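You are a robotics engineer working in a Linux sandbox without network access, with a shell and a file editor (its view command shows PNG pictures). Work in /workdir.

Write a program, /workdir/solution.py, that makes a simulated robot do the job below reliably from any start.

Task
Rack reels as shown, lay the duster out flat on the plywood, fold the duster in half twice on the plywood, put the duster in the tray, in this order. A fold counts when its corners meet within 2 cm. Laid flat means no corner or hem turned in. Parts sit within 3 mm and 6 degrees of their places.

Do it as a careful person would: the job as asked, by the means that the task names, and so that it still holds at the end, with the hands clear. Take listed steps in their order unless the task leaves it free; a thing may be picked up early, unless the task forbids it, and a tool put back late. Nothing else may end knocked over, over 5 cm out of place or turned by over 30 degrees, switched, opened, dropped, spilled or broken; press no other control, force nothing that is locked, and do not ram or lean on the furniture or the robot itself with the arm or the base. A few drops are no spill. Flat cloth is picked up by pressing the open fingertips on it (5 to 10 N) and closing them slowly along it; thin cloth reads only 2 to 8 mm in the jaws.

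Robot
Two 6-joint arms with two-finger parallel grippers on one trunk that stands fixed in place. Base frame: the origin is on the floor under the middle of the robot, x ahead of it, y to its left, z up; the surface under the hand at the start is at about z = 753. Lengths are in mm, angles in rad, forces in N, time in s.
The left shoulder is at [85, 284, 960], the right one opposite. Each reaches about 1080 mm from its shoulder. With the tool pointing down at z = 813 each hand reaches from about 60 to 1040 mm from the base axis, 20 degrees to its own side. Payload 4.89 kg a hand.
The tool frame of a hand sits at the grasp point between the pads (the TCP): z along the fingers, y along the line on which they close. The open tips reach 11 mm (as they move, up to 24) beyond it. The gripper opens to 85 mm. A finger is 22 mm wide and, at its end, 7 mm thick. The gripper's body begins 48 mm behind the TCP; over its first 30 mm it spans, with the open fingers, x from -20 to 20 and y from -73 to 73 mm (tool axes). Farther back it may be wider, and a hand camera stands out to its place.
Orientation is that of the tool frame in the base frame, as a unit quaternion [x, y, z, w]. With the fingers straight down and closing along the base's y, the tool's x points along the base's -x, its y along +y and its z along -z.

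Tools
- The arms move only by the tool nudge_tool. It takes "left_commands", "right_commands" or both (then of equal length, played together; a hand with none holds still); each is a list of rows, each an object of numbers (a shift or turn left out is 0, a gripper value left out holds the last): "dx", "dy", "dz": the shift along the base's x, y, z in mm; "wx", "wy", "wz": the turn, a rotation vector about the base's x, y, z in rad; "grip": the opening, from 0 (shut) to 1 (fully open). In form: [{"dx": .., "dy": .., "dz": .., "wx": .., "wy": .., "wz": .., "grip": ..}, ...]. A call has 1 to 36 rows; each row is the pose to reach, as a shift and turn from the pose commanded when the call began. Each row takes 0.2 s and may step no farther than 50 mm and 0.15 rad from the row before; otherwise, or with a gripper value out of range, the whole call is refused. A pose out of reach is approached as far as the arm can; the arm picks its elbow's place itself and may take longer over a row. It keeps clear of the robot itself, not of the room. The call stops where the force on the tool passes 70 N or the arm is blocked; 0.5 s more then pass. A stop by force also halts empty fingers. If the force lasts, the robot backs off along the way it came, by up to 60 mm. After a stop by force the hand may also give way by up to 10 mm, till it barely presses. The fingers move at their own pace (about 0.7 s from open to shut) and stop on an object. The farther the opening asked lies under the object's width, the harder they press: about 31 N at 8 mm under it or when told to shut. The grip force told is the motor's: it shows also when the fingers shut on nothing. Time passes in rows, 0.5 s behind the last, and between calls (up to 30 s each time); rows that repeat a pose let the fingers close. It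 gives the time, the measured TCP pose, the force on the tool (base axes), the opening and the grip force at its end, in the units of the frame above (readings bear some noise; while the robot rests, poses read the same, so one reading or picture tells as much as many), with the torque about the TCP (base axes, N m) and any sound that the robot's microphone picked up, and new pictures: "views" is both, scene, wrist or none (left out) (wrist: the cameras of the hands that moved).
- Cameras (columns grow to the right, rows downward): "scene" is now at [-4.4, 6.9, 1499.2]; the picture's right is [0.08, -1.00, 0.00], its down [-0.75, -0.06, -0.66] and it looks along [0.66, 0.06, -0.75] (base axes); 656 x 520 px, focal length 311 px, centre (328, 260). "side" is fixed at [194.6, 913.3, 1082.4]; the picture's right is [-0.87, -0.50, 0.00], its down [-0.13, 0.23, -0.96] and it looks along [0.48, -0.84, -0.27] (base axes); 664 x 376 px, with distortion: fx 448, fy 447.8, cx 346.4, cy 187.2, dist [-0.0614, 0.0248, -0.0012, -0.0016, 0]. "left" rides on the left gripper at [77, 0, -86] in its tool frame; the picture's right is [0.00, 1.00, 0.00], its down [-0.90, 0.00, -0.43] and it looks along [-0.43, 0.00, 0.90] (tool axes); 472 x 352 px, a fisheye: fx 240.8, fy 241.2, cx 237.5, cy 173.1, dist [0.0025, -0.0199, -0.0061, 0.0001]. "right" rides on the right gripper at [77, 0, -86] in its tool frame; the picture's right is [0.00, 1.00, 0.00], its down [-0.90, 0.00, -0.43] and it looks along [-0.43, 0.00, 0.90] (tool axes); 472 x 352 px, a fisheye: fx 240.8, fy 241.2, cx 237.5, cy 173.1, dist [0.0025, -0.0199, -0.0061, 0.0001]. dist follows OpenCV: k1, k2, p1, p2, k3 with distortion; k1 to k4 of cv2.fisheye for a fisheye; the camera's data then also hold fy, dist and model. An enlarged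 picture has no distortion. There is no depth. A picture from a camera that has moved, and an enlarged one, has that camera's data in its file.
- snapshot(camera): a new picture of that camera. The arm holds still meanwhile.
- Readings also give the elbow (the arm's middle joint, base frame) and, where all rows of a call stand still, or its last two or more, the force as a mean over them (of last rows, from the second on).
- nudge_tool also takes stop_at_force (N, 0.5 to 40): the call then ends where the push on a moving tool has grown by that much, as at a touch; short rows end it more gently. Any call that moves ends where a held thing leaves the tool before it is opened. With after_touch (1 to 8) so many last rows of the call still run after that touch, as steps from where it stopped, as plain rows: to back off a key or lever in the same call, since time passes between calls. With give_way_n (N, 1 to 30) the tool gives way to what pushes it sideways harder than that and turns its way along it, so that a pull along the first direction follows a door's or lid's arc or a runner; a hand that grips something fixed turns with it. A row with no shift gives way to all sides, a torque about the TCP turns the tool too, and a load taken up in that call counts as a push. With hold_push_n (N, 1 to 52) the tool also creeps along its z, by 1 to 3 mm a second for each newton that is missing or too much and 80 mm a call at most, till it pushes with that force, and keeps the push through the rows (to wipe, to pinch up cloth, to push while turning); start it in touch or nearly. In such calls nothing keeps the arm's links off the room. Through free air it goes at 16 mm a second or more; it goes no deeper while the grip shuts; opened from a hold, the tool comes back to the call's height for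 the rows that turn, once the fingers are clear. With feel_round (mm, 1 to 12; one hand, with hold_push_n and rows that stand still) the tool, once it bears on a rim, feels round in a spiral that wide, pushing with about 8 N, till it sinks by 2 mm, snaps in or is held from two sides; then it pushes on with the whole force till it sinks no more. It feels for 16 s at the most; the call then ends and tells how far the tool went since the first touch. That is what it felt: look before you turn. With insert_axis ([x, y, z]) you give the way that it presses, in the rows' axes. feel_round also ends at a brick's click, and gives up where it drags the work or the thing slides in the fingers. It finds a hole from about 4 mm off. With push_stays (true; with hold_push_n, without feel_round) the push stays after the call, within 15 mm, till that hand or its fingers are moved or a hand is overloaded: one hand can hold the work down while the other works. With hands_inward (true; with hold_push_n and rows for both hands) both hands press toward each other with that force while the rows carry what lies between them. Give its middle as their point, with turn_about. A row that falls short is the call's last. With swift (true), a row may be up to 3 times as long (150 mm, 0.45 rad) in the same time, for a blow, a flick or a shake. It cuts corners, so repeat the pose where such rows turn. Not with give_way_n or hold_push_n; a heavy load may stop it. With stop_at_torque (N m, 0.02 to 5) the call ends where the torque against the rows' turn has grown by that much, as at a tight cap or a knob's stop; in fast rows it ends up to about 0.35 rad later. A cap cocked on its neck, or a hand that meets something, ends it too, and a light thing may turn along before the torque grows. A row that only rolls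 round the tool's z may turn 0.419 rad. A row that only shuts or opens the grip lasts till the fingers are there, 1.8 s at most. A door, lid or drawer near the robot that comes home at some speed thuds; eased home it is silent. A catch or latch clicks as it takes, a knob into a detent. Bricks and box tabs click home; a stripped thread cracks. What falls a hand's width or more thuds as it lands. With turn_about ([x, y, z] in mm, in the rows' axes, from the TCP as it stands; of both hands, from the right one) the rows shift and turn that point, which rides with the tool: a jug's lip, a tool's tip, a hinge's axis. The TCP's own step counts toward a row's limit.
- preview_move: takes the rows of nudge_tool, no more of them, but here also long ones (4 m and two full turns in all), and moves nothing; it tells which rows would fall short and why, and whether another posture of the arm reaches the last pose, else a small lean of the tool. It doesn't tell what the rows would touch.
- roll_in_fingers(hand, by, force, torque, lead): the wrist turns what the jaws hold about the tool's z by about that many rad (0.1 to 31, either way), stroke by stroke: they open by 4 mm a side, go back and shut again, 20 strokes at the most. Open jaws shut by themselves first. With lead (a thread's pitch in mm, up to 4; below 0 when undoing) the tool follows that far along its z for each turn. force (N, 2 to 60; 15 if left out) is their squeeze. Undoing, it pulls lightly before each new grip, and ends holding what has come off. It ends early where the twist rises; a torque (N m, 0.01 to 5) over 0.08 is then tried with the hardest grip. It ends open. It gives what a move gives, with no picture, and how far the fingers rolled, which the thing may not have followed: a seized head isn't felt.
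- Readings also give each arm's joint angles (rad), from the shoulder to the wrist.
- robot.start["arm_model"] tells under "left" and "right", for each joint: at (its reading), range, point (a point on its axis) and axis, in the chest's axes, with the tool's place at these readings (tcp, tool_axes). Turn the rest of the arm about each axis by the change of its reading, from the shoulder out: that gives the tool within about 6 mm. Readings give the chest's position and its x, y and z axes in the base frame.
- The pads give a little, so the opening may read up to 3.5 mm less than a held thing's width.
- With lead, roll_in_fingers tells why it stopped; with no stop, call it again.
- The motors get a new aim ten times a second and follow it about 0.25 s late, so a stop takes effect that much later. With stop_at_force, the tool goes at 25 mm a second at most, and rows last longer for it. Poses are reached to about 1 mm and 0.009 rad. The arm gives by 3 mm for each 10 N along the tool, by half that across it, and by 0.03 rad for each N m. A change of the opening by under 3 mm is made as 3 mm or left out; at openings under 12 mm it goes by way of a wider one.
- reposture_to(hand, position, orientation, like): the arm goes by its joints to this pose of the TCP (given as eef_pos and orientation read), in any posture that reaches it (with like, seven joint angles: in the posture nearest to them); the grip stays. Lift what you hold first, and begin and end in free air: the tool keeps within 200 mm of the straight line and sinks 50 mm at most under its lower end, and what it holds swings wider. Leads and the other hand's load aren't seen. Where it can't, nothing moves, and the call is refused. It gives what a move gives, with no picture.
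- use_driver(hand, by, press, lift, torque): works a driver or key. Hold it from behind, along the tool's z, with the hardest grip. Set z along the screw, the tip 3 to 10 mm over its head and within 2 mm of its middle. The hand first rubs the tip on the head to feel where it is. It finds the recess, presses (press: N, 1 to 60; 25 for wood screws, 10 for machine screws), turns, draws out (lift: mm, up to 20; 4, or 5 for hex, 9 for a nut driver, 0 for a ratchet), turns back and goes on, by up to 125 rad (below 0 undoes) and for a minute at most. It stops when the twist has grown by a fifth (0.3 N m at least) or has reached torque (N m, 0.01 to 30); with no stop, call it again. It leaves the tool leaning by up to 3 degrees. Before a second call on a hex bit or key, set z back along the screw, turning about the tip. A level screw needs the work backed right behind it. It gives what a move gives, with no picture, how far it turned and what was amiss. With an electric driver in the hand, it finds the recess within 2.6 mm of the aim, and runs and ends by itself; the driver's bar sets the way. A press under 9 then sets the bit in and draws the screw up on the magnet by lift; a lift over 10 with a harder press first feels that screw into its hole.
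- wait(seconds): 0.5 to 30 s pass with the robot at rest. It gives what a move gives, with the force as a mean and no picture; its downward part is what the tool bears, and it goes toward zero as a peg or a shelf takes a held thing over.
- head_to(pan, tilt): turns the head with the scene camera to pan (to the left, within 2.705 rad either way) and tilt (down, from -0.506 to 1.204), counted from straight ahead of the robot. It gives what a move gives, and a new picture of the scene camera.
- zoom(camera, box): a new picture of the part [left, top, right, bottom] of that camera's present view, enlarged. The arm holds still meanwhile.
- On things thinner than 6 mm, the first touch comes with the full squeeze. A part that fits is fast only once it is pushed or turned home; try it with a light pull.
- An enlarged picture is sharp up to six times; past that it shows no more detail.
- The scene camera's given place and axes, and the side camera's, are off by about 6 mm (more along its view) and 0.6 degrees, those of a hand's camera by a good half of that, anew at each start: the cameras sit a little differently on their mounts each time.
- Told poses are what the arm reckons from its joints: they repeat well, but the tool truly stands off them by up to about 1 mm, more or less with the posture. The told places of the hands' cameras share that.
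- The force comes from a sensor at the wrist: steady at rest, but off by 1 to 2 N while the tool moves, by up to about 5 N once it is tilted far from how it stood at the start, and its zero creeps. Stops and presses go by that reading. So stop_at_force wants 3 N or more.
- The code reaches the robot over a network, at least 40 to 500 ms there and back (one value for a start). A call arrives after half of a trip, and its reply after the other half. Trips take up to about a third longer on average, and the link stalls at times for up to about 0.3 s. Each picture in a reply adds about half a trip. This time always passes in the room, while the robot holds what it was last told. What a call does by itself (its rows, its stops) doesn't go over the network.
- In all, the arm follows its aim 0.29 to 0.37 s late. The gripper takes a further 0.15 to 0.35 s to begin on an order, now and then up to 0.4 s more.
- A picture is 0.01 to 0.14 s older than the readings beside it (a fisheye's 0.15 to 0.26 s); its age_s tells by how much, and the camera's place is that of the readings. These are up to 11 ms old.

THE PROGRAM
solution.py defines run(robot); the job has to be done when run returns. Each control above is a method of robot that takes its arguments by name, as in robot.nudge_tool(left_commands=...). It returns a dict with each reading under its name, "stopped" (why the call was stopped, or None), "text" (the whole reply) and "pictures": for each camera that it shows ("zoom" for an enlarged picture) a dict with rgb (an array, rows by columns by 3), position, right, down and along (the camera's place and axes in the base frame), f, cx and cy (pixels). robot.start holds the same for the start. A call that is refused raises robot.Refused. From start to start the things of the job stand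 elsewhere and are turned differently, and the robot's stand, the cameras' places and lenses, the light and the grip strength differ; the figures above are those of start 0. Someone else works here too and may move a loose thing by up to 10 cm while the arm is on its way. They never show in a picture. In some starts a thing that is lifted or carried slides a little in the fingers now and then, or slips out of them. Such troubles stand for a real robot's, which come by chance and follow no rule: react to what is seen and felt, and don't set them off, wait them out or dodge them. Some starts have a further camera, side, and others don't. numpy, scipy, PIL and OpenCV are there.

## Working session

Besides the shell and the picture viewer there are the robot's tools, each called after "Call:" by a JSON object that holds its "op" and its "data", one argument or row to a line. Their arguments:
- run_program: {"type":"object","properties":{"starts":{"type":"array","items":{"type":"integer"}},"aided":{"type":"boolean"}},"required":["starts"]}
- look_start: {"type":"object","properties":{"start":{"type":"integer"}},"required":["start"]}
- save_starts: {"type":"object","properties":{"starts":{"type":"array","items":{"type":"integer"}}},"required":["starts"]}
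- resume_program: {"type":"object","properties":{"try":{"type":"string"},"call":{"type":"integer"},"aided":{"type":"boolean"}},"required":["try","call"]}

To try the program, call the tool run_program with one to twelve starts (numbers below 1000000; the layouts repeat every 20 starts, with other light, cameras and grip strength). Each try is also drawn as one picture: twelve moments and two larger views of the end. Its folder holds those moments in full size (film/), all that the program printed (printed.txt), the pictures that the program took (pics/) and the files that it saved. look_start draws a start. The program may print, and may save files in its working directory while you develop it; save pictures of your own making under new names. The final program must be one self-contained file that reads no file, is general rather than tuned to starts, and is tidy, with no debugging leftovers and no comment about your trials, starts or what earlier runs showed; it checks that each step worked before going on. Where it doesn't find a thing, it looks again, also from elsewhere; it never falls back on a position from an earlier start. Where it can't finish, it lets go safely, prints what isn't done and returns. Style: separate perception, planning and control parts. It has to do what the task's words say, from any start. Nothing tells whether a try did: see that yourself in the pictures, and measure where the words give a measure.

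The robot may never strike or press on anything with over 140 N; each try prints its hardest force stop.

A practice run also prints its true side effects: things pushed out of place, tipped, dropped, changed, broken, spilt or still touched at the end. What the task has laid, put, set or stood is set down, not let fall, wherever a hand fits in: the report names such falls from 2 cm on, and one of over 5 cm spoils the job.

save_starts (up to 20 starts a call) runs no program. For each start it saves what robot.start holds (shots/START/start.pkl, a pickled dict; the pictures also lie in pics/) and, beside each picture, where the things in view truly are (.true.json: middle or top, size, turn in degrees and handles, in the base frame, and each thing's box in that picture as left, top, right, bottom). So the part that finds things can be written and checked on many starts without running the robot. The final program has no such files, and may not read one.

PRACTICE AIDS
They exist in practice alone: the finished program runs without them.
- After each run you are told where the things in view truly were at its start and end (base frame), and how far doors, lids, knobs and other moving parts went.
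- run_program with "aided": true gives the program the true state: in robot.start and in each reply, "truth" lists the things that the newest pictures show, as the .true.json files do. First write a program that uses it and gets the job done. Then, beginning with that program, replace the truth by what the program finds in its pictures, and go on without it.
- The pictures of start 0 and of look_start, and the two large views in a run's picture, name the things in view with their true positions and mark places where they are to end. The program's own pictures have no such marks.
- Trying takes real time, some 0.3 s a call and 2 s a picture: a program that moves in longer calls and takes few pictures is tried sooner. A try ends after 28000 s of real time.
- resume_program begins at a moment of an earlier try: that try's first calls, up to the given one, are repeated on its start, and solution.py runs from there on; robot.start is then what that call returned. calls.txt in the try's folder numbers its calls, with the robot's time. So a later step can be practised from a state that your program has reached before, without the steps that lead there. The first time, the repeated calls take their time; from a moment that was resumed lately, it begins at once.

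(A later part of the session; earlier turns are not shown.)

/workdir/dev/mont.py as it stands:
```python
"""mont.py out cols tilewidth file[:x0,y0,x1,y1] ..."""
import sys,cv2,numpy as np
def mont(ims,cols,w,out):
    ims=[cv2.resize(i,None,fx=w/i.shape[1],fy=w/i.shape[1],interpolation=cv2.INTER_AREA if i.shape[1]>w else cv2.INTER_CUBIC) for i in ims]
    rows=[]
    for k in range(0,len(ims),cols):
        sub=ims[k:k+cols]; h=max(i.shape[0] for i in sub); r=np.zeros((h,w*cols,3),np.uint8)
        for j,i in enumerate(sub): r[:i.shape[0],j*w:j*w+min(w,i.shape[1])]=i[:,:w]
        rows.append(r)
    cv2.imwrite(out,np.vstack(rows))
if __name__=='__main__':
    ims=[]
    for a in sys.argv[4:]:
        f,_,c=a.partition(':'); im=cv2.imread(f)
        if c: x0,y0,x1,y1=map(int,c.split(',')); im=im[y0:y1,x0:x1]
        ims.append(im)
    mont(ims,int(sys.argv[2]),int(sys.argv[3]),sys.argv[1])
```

```bash
cd /workdir; sed -n 1000,1510p solution.py
```

```text
    def set_gap(self, **gaps):
        self.play({hand: [self.pose(hand).with_gap(gap)] for hand, gap in gaps.items()})

    def rise(self, hand, z):
        """Go straight up to height z, unless the hand is there already."""
        if self.pose(hand).position[2] < z - 3:
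            self.move(**{hand: [self.pose(hand).raised_to(z)]})

    def travel(self, rest=0, **goals):
        """Lift both empty hands clear, then take each to its goal or else to its resting pose."""
        paths = {}
        for hand in SIDES:
            pose = self.pose(hand)
            paths[hand] = [pose.raised_to(max(pose.position[2], TRAVEL_Z)), goals.get(hand) or resting_pose(hand)]
        self.move(rest=rest, **paths)

    def take_up(self, pinches):
        """Press the open fingertips on the cloth and close them along it."""
        opened = {hand: pinch.closed_to(pinch.span) for hand, pinch in pinches.items()}
        self.travel(**{hand: pose.raised_to(TRAVEL_Z) for hand, pose in opened.items()})
        self.move(step=30, **{hand: [pose.shifted(UP * 14)] for hand, pose in opened.items()})
        for _ in range(4):
            self.play({hand: [self.pose(hand)] * 7 for hand in pinches}, hold_push_n=7)
            if all(self.reading[hand + "_force"][2] > 4.5 for hand in pinches):
                break
        heights = {hand: UP * (self.pose(hand).position - pose.position) for hand, pose in opened.items()}
        self.play({hand: [pose.shifted(heights[hand]) for pose in pinch.closing()]
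                   for hand, pinch in pinches.items()}, hold_push_n=7)
        if not all(pinch.bite[0] < self.gap(hand) < pinch.bite[1] for hand, pinch in pinches.items()):
            self.play({hand: [pinch.closed_to(gap).shifted(heights[hand] + UP * 3)
                              for gap in np.linspace(12, pinch.span, 12)] for hand, pinch in pinches.items()})
            raise Trouble("the fingers did not take up the cloth as planned")


# ======================================================================================
# The job: racking the reels
# ======================================================================================

ATTEMPTS = 24
SURVEY = (((0, 0), 0), ((0, 0), 0.7), ((100, 0), -0.5), ((-120, 0), 0), ((0, -220), 0), ((0, 160), 0),
          ((-100, -350), -0.5), ((100, -350), 0))  # shifts and yaws of the views, tried in turn


class GiveUp(Exception):
    """A step cannot be finished."""


class Racking:
    """Stacks the reels on their pegs with the left hand: first the large, then the medium, then the small."""

    def __init__(self, arms):
        self.arms = arms
        self.area = arms.pose("left").position[:2] + [60.0, 0.0]
        self.reels = {}  # the loose reels, by colour and size
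        self.spots = []  # where reels have stood
        self.rack = None
        self.home = None  # where the reel in the jaws can be set down
        self.unchecked = None  # the reel that was taken last, until it has been seen on its peg

    def run(self):
        self.arms.gains["left"] = colour_gains(self.view_from(self.area, 0.0, 420))
        setback = "the reels did not stay on the rack"
        for _ in range(ATTEMPTS):
            try:
                self.put_back()
                self.survey()
                crowding = [key for key, reel in self.reels.items() if crowds_a_peg(reel, self.rack)]
                if self.missing():
                    self.set_aside(*self.find_fallen())
                elif crowding:
                    self.set_aside(self.aim(crowding[0])[1])
                elif self.wanted() or self.unchecked:
                    self.rack_all()
                else:
                    return
            except Trouble as trouble:
                print(f"Setback: {trouble}.")
                setback = trouble
        raise GiveUp(setback)

    def wanted(self):
        """The reels that are not yet on the rack, in the order in which they are to go on it."""
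        return [(colour, size) for size in range(3) for colour in (2, 1, 0) if self.rack.levels[colour] <= size]

    def missing(self):
        return [key for key in self.wanted() if key not in self.reels]

    def rack_all(self):
        if not self.arms.mend["left"].any():
            self.calibrate_camera()
        if self.unchecked and self.rack.levels[self.unchecked.colour] > self.unchecked.size:
            self.square_up(self.unchecked)
        while self.wanted():
            reel, yaw = self.pick(self.wanted()[0])
            self.place(reel, yaw)
            self.square_up(reel)
        self.area = self.rack.middle

    def view_from(self, target, yaw, height, slant=0.25):
        self.arms.rise("left", TRAVEL_Z)
        gap = None if self.home else OPEN
        self.arms.move(left=[viewing_pose("left", target, yaw, height, slant).with_gap(gap)], rest=2)
        return self.arms.look("left")

    def note_reels(self, view, centre, half):
        """Take down the loose reels that a view shows."""
        found = {(reel.colour, reel.size): reel for reel in reversed(find_reels(view, centre, half))
                 if not (self.rack and on_rack(view, reel.top, self.rack.peg(reel.colour)))}
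        self.reels.update(found)
        return found

    def survey(self):
        """Find the rack and the reels that are still loose, looking from further places as needed."""
        self.reels, fresh = {}, False
        for shift, yaw in SURVEY:
            target = self.area + shift
            view = self.view_from(target, yaw, 420)
            rack = find_rack(view, target, 400)
            if rack and fresh:
                self.rack.levels = list(map(max, rack.levels, self.rack.levels))
            elif rack:
                self.rack, fresh = rack, True
            self.note_reels(view, target, 400)
            if fresh and not self.missing():
                break
        if self.rack is None:
            raise GiveUp("the rack was not found")
        self.reels = {key: reel for key, reel in self.reels.items() if key in self.wanted()}
        places = [reel.top[:2] for reel in self.reels.values()]
        self.area = np.mean(places + [self.rack.middle], axis=0)
        self.spots += places

    def calibrate_camera(self):
        """Learn how the hand camera sits on its mount by looking at the reels from several sides."""
        sightings = []
        for yaw, height in ((0.0, 420), (1.0, 330), (0.0, 250), (-1.0, 330)):
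            view = self.view_from(self.area, yaw, height)
            sightings += [(view, key, reel.rim, reel.radius - RIM_INSET)
                          for key, reel in self.note_reels(view, self.area, 330).items()]
        sightings = [s for s in sightings if distance(s[2].centre, self.reels[s[1]].top) < 25]
        if sightings:
            self.arms.mend["left"] = calibrate(sightings)
        view = View(view.picture, self.arms.mend["left"])
        self.rack = find_rack(view, self.area, 400) or self.rack
        self.note_reels(view, self.area, 330)

    def plan_grasp(self, key):
        return plan_reel_grasp(self.reels[key], [r for k, r in self.reels.items() if k != key], self.rack)

    def aim(self, key):
        """Take a last look at a reel from right above it; give the yaw and the pose that take it."""
        for _ in range(3):
            expected = self.reels[key].top
            self.arms.rise("left", TRAVEL_Z)
            self.arms.move(left=[self.plan_grasp(key)[1].raised_to(TRAVEL_Z)], rest=2)
            if key not in self.note_reels(self.arms.look("left"), expected, 170):
                raise Trouble(f"the {reel_name(*key)} is no longer where it was")
            if distance(self.reels[key].top, expected) < 12:
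                break
        return self.plan_grasp(key)

    def pick(self, key):
        yaw, grasp = self.aim(key)
        arms, reel = self.arms, self.reels[key]
        arms.move(left=[grasp.raised_to(TRAVEL_Z - 15), grasp.shifted(UP * (grip_depth(reel.size) + 8))], step=35)
        if arms.feel(6, left=grasp):
            raise Trouble(f"the fingers met something above the {reel_name(*key)}")
        arms.set_gap(left=0.0)
        if not -4.5 < arms.gap("left") - 2 * reel.radius < 2.5:
            arms.set_gap(left=grasp.gap)
            raise Trouble(f"the jaws did not close on the {reel_name(*key)}")
        self.home, self.unchecked = grasp, self.reels.pop(key)
        return reel, yaw

    def place(self, reel, yaw):
        """Bring the held reel over its peg, look at both, and thread it on."""
        arms, name = self.arms, reel_name(reel.colour, reel.size)
        for attempt in range(4):
            facing = wrap(yaw + self.rack.axis - reel.spokes, np.pi / 2)
            hover = Pose(at(self.rack.peg(reel.colour) + heading(facing) * 20, TRAVEL_Z + 10), facing_down(facing))
            arms.move(left=[arms.pose("left").raised_to(TRAVEL_Z), hover], step=40, rest=2)
            view, hand = arms.look("left", NEAR_BOX), arms.pose("left")
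            top = hand.position + UP * (grip_depth(reel.size) - tip_reach(2 * reel.radius))
            held = find_held_reel(view, reel.colour, reel.size, top, at(left_of(heading(facing)), 0))
            if held is None or not self.holds(reel.size):
                raise Trouble(f"the {name} does not sit in the jaws")
            peg = read_peg(view, self.rack.peg(reel.colour), reel.colour, [reel.size], reach=6.0)
            if peg is None:
                self.find_rack_again()
                if self.rack.levels[reel.colour] != reel.size:
                    raise Trouble(f"the peg is not ready for the {name}")
            elif self.thread(plan_reel_seat(hand, held, peg[0], self.rack.axis), reel.size, attempt > 0):
                self.rack.levels[reel.colour] += 1
                return self.release(reel)
        raise Trouble(f"the {name} did not go onto its peg")

    def square_up(self, reel):
        """Look at the reel that was just racked, and turn it on its peg if its spokes are not square."""
        arms, top = self.arms, at(self.rack.peg(reel.colour), stack_top(reel.size + 1))
        if distance(arms.pose("left").position, top) > 15:
            over = Pose(at(top, TRAVEL_Z + 10), facing_down(wrap(self.rack.axis, np.pi / 2)), 2 * reel.radius + 11)
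            arms.move(left=[over], rest=2)
        for _ in range(3):
            above = arms.pose("left")
            seated = read_reel(arms.look("left", NEAR_BOX), top, reel.size, 4.0)
            if seated is None or seated.colour != reel.colour:
                raise Trouble(f"the {reel_name(reel.colour, reel.size)} is not to be seen on its peg")
            turn = wrap(self.rack.axis - seated.spokes, np.pi / 2)
            if abs(turn) < 0.07:
                break
            grasp = Pose(seated.top + UP * (tip_reach(2 * reel.radius) - grip_depth(reel.size)), above.rotation)
            arms.move(step=25, left=[grasp.raised_to(TRAVEL_Z), grasp.shifted(UP * 20)])
            arms.feel(6, left=grasp)
            arms.set_gap(left=0.0)
            arms.move(left=[Pose(grasp.position, Rotation.from_rotvec(UP * turn) * grasp.rotation)], rest=1)
            self.release(reel)
        self.unchecked = None

    def release(self, reel):
        self.arms.set_gap(left=2 * reel.radius + 11)
        self.home = None
        self.arms.move(left=[self.arms.pose("left").raised_to(TRAVEL_Z + 10)], rest=2)

    def find_rack_again(self):
        for yaw in (0.0, 0.7, -0.7):
            target = (self.area + self.rack.middle) / 2
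            rack = find_rack(self.view_from(target, yaw, 380), self.rack.middle, 300)
            if rack:
                self.rack = rack
                return
        raise Trouble("the rack is not to be seen")

    def thread(self, seat, size, search):
        """Lower the held reel over the peg to its seat; with `search`, feel for the peg if it is missed."""
        arms = self.arms
        run = PEG_TOP_Z - stack_top(size)
        arms.move(left=[seat.shifted(UP * (run + 14)), seat.shifted(UP * (run + 5))], step=25)
        arms.feel(7, left=seat.shifted(-UP * 3))
        if search and self.holds(size) and arms.pose("left").position[2] > seat.position[2] + run - 8:
            arms.play({"left": [arms.pose("left")] * 2}, hold_push_n=5, feel_round=5)
            arms.feel(7, left=arms.pose("left").raised_to(seat.position[2] - 3))
        if not self.holds(size):
            raise Trouble("a reel slipped out of the jaws over its peg")
        return arms.pose("left").position[2] < seat.position[2] + 6

    def holds(self, size):
        return self.arms.gap("left") > 2 * REEL_RADII[size] - 5

    def find_fallen(self):
        """The grasp for a missing reel that lies on its side or leans on something, and the lean to set it down."""
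        for target in (self.area, np.mean(self.spots + [self.area], axis=0)):
            view = self.view_from(target, 0.0, 420)
            for colour, size in self.missing():
                for patch in find_wire(view, target, 300, colour):
                    if not on_rack(view, patch.middle, self.rack.peg(colour)) and all(
                            distance(patch.middle, reel.top) > reel.radius for reel in self.reels.values()):
                        above = self.view_from(patch.middle, 0.0, 260, 0.0)
                        for close in find_wire(above, patch.middle, 70, colour):
                            if distance(close.middle, patch.middle) < 15:
                                return plan_fallen_grasp(close, size)
        raise GiveUp("not found: " + ", ".join(reel_name(*key) for key in self.missing()))

    def set_aside(self, grasp, lean=0.0):
        """Take a reel that has fallen, and stand it on a free place of the table."""
        arms = self.arms
        arms.move(left=[grasp.raised_to(TRAVEL_Z)], rest=1)
        arms.feel(6, left=grasp)
        arms.set_gap(left=0.0)
        place = free_place(self.spots + [self.area], self.reels.values(), self.rack)
        rotation = facing_down(1.2) * Rotation.from_rotvec([0, lean, 0]) if lean else grasp.rotation
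        self.home = Pose(at(place, TABLE_Z + 22), rotation, grasp.gap)
        self.put_back()

    def put_back(self):
        """Set a reel that is still in the jaws down on the table, and lift the hand clear."""
        arms, place = self.arms, self.home
        self.home = None
        if place:
            arms.set_gap(left=0.0)
            if arms.gap("left") > 20:
                arms.rise("left", TRAVEL_Z)
                over = place.with_gap(None)
                arms.move(left=[over.raised_to(TRAVEL_Z), over.shifted(UP * 45)])
                arms.feel(5, left=over.shifted(-UP * 8))
            arms.set_gap(left=place.gap)  # jaws that lost their reel may have shut on a peg
        arms.rise("left", TRAVEL_Z)


# ======================================================================================
# The job: spreading, folding and stowing the duster
# ======================================================================================

class Folding:
    """Takes the duster from a heap to the tray, and judges by its outline how far each step got."""

    def __init__(self, arms, rack):
        self.arms, self.rack = arms, rack
        self.stage = HEAP
        self.outline = self.place = self.board = self.tray = None
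        self.spreads = 0
        self.misses = 0  # attempts in a row in which the fingers took no hold

    def run(self):
        self.find_things()
        for _ in range(ATTEMPTS):
            try:
                (self.spread, self.fold_first, self.fold_second, self.stow)[self.stage]()
            except Trouble as trouble:
                print(f"Setback: {trouble}.")
                self.let_go()
            self.judge(self.view_duster())
            if self.stage == STOWED:
                return
        raise GiveUp("the duster did not take the shape asked for")

    def view_from(self, hand, target, height, slant=0.25, box=WIDE_BOX):
        self.arms.travel(rest=2, **{hand: viewing_pose(hand, target, 0.0, height, slant).with_gap(OPEN)})
        return self.arms.look(hand, box)

    def overviews(self):
        self.arms.travel()
        yield from map(self.arms.look_round, (0.0, 0.4, -0.4))
        for (hand, side), ahead in itertools.product(SIDES.items(), (520, 720)):
            yield self.view_from(hand, [ahead, 180 * side], 450)

    def search(self, name, finder):
        """What the finder makes of the first overview in which it finds anything."""
        for view in self.overviews():
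            found = finder(view)
            if found is not None:
                return found
        raise GiveUp(f"the {name} was not found")

    def search_duster(self):
        return self.search("duster", lambda view: find_duster(view, [650, 0], 650, cell=3.0)).middle

    def find_things(self):
        self.place = self.search_duster()
        view = self.view_duster()
        self.board = find_plywood(view, self.place, 420)
        if self.board is None:
            self.board = self.search("plywood", lambda overview: find_plywood(overview, self.place, 420))
        self.judge(view)

    def view_duster(self):
        """A view from above the duster, wherever it is now."""
        for _ in range(4):
            in_tray = self.tray is not None and distance(self.place, self.tray[0]) < TRAY_SIDE / 2
            view = self.view_from("right" if in_tray else "left", self.place, 430)
            outline, expected = find_duster(view, self.place, 330), self.place
            self.place = outline.middle if outline else self.search_duster()
            if outline and distance(self.place, expected) < 50:
                return view
        raise GiveUp("the duster is not to be seen from above")

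    def judge(self, view):
        """Take down the furthest stage that the duster can have reached and that its outline bears out."""
        for stage in range(self.stage + 1, HEAP, -1):
            outline = find_duster(view, self.place, 330, stage)
            if outline and outline.has_shape(stage) and self.is_in_place(view, outline, stage):
                self.stage, self.outline = stage, outline
                return
        self.stage = HEAP

    def is_in_place(self, view, outline, stage):
        if stage == STOWED:
            tray = find_tray(view, self.place, 300) or self.tray
            return tray is not None and outline.lies_within(tray[0], TRAY_SIDE, tray[1])
        if stage == self.stage:
            return True
        room_to_fold = stage != FLAT or outline.middle[0] > folding_place(self.board, self.rack)[0] - 22
        return room_to_fold and outline.lies_within(self.board, np.add(PLYWOOD_SIZE, 10))

    def take_up(self, pinches):
        self.misses += 1
        self.arms.take_up(pinches)
        self.misses = 0

    def spread(self):
        """Hang the duster up by two corners, or else by two other ends, and trail it out on the plywood."""
        arms = self.arms
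        view = self.view_duster() if self.spreads else self.view_from("left", self.place, 330, 0.12, CLOSE_BOX)
        outline = find_duster(view, self.place, 330)
        if outline is None:
            raise Trouble("the duster has gone")
        plans = plan_spreads(outline, self.board, self.rack)
        self.spreads += 1
        if self.misses >= len(plans) or (self.spreads % 5 == 0 and outline.area < 0.95 * DUSTER_SIDE ** 2):
            return self.loosen(outline)
        plan = plans[self.misses]
        self.take_up(plan.pinches)
        self.place = folding_place(self.board, self.rack)
        if plan.sense < 0:
            self.place[0] = self.board[0] - (50 if plan.sure else 15)
        lifted = {hand: [arms.pose(hand).shifted(UP * 70)] if plan.sure else [] for hand in SIDES}
        holds, paths = self.plan_trailing(plan, 266.0 if plan.sure else self.stretch(plan))
        arms.move(step=25, rest=3, **{hand: lifted[hand] + paths[hand][:2] for hand in SIDES})
        arms.move(step=20, **{hand: paths[hand][2:] for hand in SIDES})
        arms.play({hand: hold.opening(arms.gap(hand)) for hand, hold in holds.items()})

    def plan_trailing(self, plan, apart):
        """The holds and the paths that lay the duster down; one that may slip is kept over the plywood."""
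        holds = spread_holds(self.place, plan.sense, apart)
        limits = (0, np.inf) if plan.sure else (self.board[0] - 185, self.board[0] + 185)
        return holds, {hand: spread_path(hand, hold, self.arms.gap(hand), plan.sense, limits)
                       for hand, hold in holds.items()}

    def stretch(self, plan):
        """Hang the duster up and draw the hands apart until it is taut; tell how far apart they are to stay."""
        arms = self.arms
        slack = min(distance(*(pinch.tip for pinch in plan.pinches.values())) - 5, 300)
        arms.move(step=25, rest=2, **{hand: [arms.pose(hand).shifted(UP * 70), path[0]]
                                      for hand, path in self.plan_trailing(plan, slack)[1].items()})
        arms.feel(3, **{hand: path[0] for hand, path in self.plan_trailing(plan, 340)[1].items()})
        return max(distance(arms.pose("left").position, arms.pose("right").position) - 25, slack)

    def loosen(self, outline):
        """Hang the duster up by one end and trail it out, so that other corners come free."""
        hand, pinch = plan_loosening(outline, self.board, self.rack, self.spreads)
        if not can_reach(hand, pinch):
            raise Trouble("the duster is out of reach")
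        self.take_up({hand: pinch})
        self.trail_out(hand)

    def trail_out(self, hand):
        arms, held = self.arms, self.arms.pose(hand)
        upright = facing_down(bearing(-left_of(held.rotation.apply([0, 1, 0]))))
        path = trailing_path(hand, upright, self.board)
        arms.move(step=30, rest=3, **{hand: [Pose(within_reach(hand, at(held.position, 1100)), upright), path[0]]})
        arms.move(step=20, **{hand: path[1:]})
        arms.set_gap(**{hand: 45.0})
        self.place = self.board

    def fold_first(self):
        self.fold(plan_first_fold(self.outline.corners()))

    def fold_second(self):
        self.fold(plan_second_fold(self.outline.squared_corners()))

    def fold(self, plan):
        arms = self.arms
        self.take_up({hand: pinch for hand, (pinch, _) in plan.items()})
        arms.move(step=28, **{hand: pinch.arch(arms.gap(hand), goal) for hand, (pinch, goal) in plan.items()})
        arms.set_gap(**{hand: arms.gap(hand) + 21 for hand in plan})
        arms.move(step=30, **{hand: [arms.pose(hand).shifted(at(pinch.inward * 42, 35))]
                              for hand, (pinch, _) in plan.items()})
        self.place = self.place + np.mean([goal - pinch.tip for pinch, goal in plan.values()], axis=0)[:2] * 0.31

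    def stow(self):
        """Carry the folded duster by its four corners and lay it down in the tray."""
        arms = self.arms
        rough = self.tray or self.search("tray", lambda view: find_tray(view, self.board, 700, 3.0))
        self.tray = find_tray(self.view_from("right", rough[0], 400), rough[0], 300)
        if self.tray is None:
            raise Trouble("the tray is not where it was seen")
        pinch = packet_pinch(self.outline.corners(), self.misses)
        self.take_up({"right": pinch})
        gap = arms.gap("right")
        approach = hold_in_tray(pinch, *self.tray).path(gap, PACKET_LANDING[:1])
        arms.move(step=25, rest=2, right=pinch.path(gap, PACKET_LIFT) + approach)
        seen = find_tray(View(arms.robot.snapshot(camera="right")["pictures"]["right"]), self.tray[0], 300)
        if seen and distance(seen[0], self.tray[0]) > 20:
            self.tray = seen
        hold = hold_in_tray(pinch, *self.tray)
        arms.move(step=20, right=hold.path(gap, PACKET_LANDING))
        arms.play({"right": hold.opening(gap)})
        self.place = self.tray[0]

    def let_go(self):
        """Lay down what the hands still hold, and open them."""
        arms = self.arms
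        holding = [hand for hand in SIDES if 1.5 < arms.gap(hand) < 20]
        aloft = [hand for hand in holding if arms.pose(hand).position[2] > PLYWOOD_Z + 70]
        if len(aloft) == 1:
            arms.travel(**{aloft[0]: arms.pose(aloft[0])})
            self.trail_out(aloft[0])
        elif aloft:
            shift = at(self.board - np.mean([arms.pose(hand).position[:2] for hand in aloft], axis=0), 0)
            arms.feel(8, **{hand: arms.pose(hand).shifted(shift).raised_to(PLYWOOD_Z + 40) for hand in aloft})
        arms.set_gap(**{hand: max(arms.gap(hand), 40.0) for hand in SIDES})


# ======================================================================================
# The job as a whole
# ======================================================================================

STEPS = ("rack the reels", "lay the duster out flat", "fold it once", "fold it again", "put it in the tray")


def attempt(action):
    """Do one step of clearing up; if it fails, the next one is still tried."""
    try:
        action()
    except Trouble as trouble:
        print(f"While clearing up: {trouble}.")


def run(robot):
    arms = Arms(robot)
    racking, folding = Racking(arms), None
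    try:
        arms.travel(left=arms.pose("left"))
        racking.run()
        folding = Folding(arms, racking.rack)
        folding.run()
        print("The reels are racked, and the duster lies folded in the tray.")
    except (GiveUp, Trouble, robot.Refused) as reason:
        print(f"Not done: {', '.join(STEPS[folding.stage + 1 if folding else 0:])} ({reason}).")
        attempt(folding.let_go if folding else racking.put_back)
    attempt(arms.travel)
```

```bash
cd /workdir; ls runs/052_start5019 runs/052_start5019/pics; cat runs/052_start5019/printed.txt; cut -c1-260 runs/052_start5019/calls.txt | sed -n 130,200p
```

```text
runs/052_start5019:
calls.txt
film
film.png
pics
printed.txt
solution.py

runs/052_start5019/pics:
000_left.json
000_left.png
000_right.json
000_right.png
000_scene.json
000_scene.png
000_side.json
000_side.png
003_zoom.json
003_zoom.png
006_zoom.json
006_zoom.png
009_zoom.json
009_zoom.png
011_zoom.json
011_zoom.png
014_zoom.json
014_zoom.png
016_zoom.json
016_zoom.png
019_zoom.json
019_zoom.png
025_zoom.json
025_zoom.png
032_zoom.json
032_zoom.png
034_zoom.json
034_zoom.png
041_zoom.json
041_zoom.png
047_zoom.json
047_zoom.png
050_zoom.json
050_zoom.png
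056_zoom.json
056_zoom.png
063_zoom.json
063_zoom.png
065_zoom.json
065_zoom.png
072_zoom.json
072_zoom.png
078_zoom.json
078_zoom.png
081_zoom.json
081_zoom.png
087_zoom.json
087_zoom.png
093_zoom.json
093_zoom.png
095_zoom.json
095_zoom.png
101_zoom.json
101_zoom.png
107_zoom.json
107_zoom.png
109_zoom.json
109_zoom.png
115_zoom.json
115_zoom.png
121_zoom.json
121_zoom.png
123_zoom.json
123_zoom.png
129_zoom.json
129_zoom.png
135_zoom.json
135_zoom.png
137_zoom.json
137_zoom.png
143_zoom.json
143_zoom.png
148_zoom.json
148_zoom.png
150_zoom.json
150_zoom.png
153_scene.json
153_scene.png
155_zoom.json
155_zoom.png
157_zoom.json
157_zoom.png
168_zoom.json
168_zoom.png
178_zoom.json
178_zoom.png
189_zoom.json
189_zoom.png
191_scene.json
191_scene.png
193_zoom.json
193_zoom.png
200_right.json
200_right.png
204_zoom.json
204_zoom.png
206_zoom.json
206_zoom.png
217_zoom.json
217_zoom.png
219_zoom.json
219_zoom.png
Setback: the fingers did not take up the cloth as planned.
Not done: lay the duster out flat, fold it once, fold it again, put it in the tray (the right hand did not reach its place).
130 239.1 s nudge_tool
131 240.7 s nudge_tool
132 242.9 s nudge_tool
133 245.7 s nudge_tool
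134 252.3 s nudge_tool
135 258.4 s nudge_tool
136 260.8 s nudge_tool
137 264.6 s nudge_tool
138 264.7 s zoom
139 268.7 s nudge_tool
140 270.3 s nudge_tool
141 272.6 s nudge_tool
142 275.4 s nudge_tool
143 279.6 s nudge_tool
144 281.1 s nudge_tool
145 282.3 s nudge_tool
146 286.3 s nudge_tool
147 286.4 s zoom
148 289.1 s nudge_tool
149 290.7 s nudge_tool
150 292.9 s nudge_tool
151 295.5 s nudge_tool
152 299.5 s nudge_tool
153 300.9 s nudge_tool
154 302.1 s nudge_tool
155 304.7 s nudge_tool
156 304.9 s zoom
157 308.8 s nudge_tool
158 310.0 s head_to
159 312.4 s nudge_tool
160 312.5 s zoom
161 315.1 s nudge_tool
162 316.7 s nudge_tool
163 318.9 s nudge_tool
164 322.7 s nudge_tool
165 327.9 s nudge_tool
166 328.1 s snapshot
167 332.6 s nudge_tool
168 335.0 s nudge_tool
169 337.6 s nudge_tool
170 337.8 s zoom
171 340.2 s nudge_tool
172 340.3 s zoom
173 342.8 s nudge_tool
174 344.4 s nudge_tool
175 346.6 s nudge_tool
176 348.8 s nudge_tool
177 351.0 s nudge_tool
178 354.2 s nudge_tool
179 357.4 s nudge_tool
180 358.4 s nudge_tool
181 361.2 s nudge_tool
182 361.4 s zoom
183 363.4 s nudge_tool
184 363.6 s zoom
185 366.1 s nudge_tool
186 367.7 s nudge_tool
187 369.9 s nudge_tool
188 372.1 s nudge_tool
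189 375.3 s nudge_tool
190 381.9 s nudge_tool
191 388.7 s nudge_tool
192 391.8 s nudge_tool
193 395.8 s nudge_tool
194 396.8 s nudge_tool
195 399.9 s nudge_tool
```

```bash
cd /workdir; ls runs/052_start5018 runs/052_start5018/pics; cat runs/052_start5018/printed.txt; cut -c1-220 runs/052_start5018/calls.txt | sed -n 1,100p
```

```text
runs/052_start5018:
calls.txt
film
film.png
pics
printed.txt
solution.py

runs/052_start5018/pics:
000_left.json
000_left.png
000_right.json
000_right.png
000_scene.json
000_scene.png
000_side.json
000_side.png
003_zoom.json
003_zoom.png
006_zoom.json
006_zoom.png
009_zoom.json
009_zoom.png
011_zoom.json
011_zoom.png
014_zoom.json
014_zoom.png
016_zoom.json
016_zoom.png
019_zoom.json
019_zoom.png
025_zoom.json
025_zoom.png
031_zoom.json
031_zoom.png
034_zoom.json
034_zoom.png
044_zoom.json
044_zoom.png
047_zoom.json
047_zoom.png
050_zoom.json
050_zoom.png
053_zoom.json
053_zoom.png
056_zoom.json
056_zoom.png
059_zoom.json
059_zoom.png
062_zoom.json
062_zoom.png
065_zoom.json
065_zoom.png
068_zoom.json
068_zoom.png
070_zoom.json
070_zoom.png
Setback: a move was cut short: stopped in row 9 (left hand): the held thing left the tool; the commanded pose is now the measured one.
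Not done: rack the reels, lay the duster out flat, fold it once, fold it again, put it in the tray (not found: large green reel).
1 2.4 s nudge_tool
2 3.8 s nudge_tool
3 3.9 s zoom
4 5.4 s nudge_tool
5 5.6 s zoom
6 11.2 s nudge_tool
7 11.4 s zoom
8 15.2 s nudge_tool
9 15.3 s zoom
10 19.6 s nudge_tool
11 19.8 s zoom
12 24.1 s nudge_tool
13 24.2 s zoom
14 32.2 s nudge_tool
15 32.4 s zoom
16 34.7 s nudge_tool
17 36.2 s nudge_tool
18 38.6 s nudge_tool
19 41.3 s nudge_tool
20 41.5 s zoom
21 43.2 s nudge_tool
22 47.6 s nudge_tool
23 49.4 s nudge_tool
24 51.2 s nudge_tool
25 51.4 s zoom
26 53.6 s nudge_tool
27 53.8 s zoom
28 56.2 s nudge_tool
29 57.7 s nudge_tool
30 60.1 s nudge_tool
31 62.5 s nudge_tool
32 63.5 s nudge_tool
33 65.3 s nudge_tool
34 67.9 s nudge_tool
35 68.1 s zoom
36 74.9 s nudge_tool
37 75.0 s zoom
38 82.1 s nudge_tool
39 82.2 s zoom
40 88.0 s nudge_tool
41 88.2 s zoom
42 94.2 s nudge_tool
43 94.3 s zoom
44 101.5 s nudge_tool
45 101.6 s zoom
46 108.2 s nudge_tool
47 108.4 s zoom
48 114.4 s nudge_tool
49 114.6 s zoom
50 121.3 s nudge_tool
51 121.5 s zoom
52 123.0 s nudge_tool
53 123.2 s zoom
54 125.1 s nudge_tool
```

```bash
cd /workdir; P=runs/052_start5019/pics; python3 dev/mont.py dev/o.png 4 450 $P/178_zoom.png $P/189_zoom.png $P/193_zoom.png $P/200_right.png $P/204_zoom.png $P/206_zoom.png $P/217_zoom.png $P/219_zoom.png; P=runs/052_start5018/pics; python3 dev/mont.py dev/o2.png 4 450 $P/034_zoom.png $P/044_zoom.png $P/047_zoom.png $P/050_zoom.png $P/053_zoom.png $P/056_zoom.png $P/059_zoom.png $P/062_zoom.png $P/065_zoom.png $P/068_zoom.png $P/070_zoom.png; ls runs/052_start5019/film
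```

```text
00_0s.png
01_32s.png
02_50s.png
03_76s.png
04_102s.png
05_121s.png
06_157s.png
07_187s.png
08_228s.png
09_289s.png
10_328s.png
11_400s.png
```

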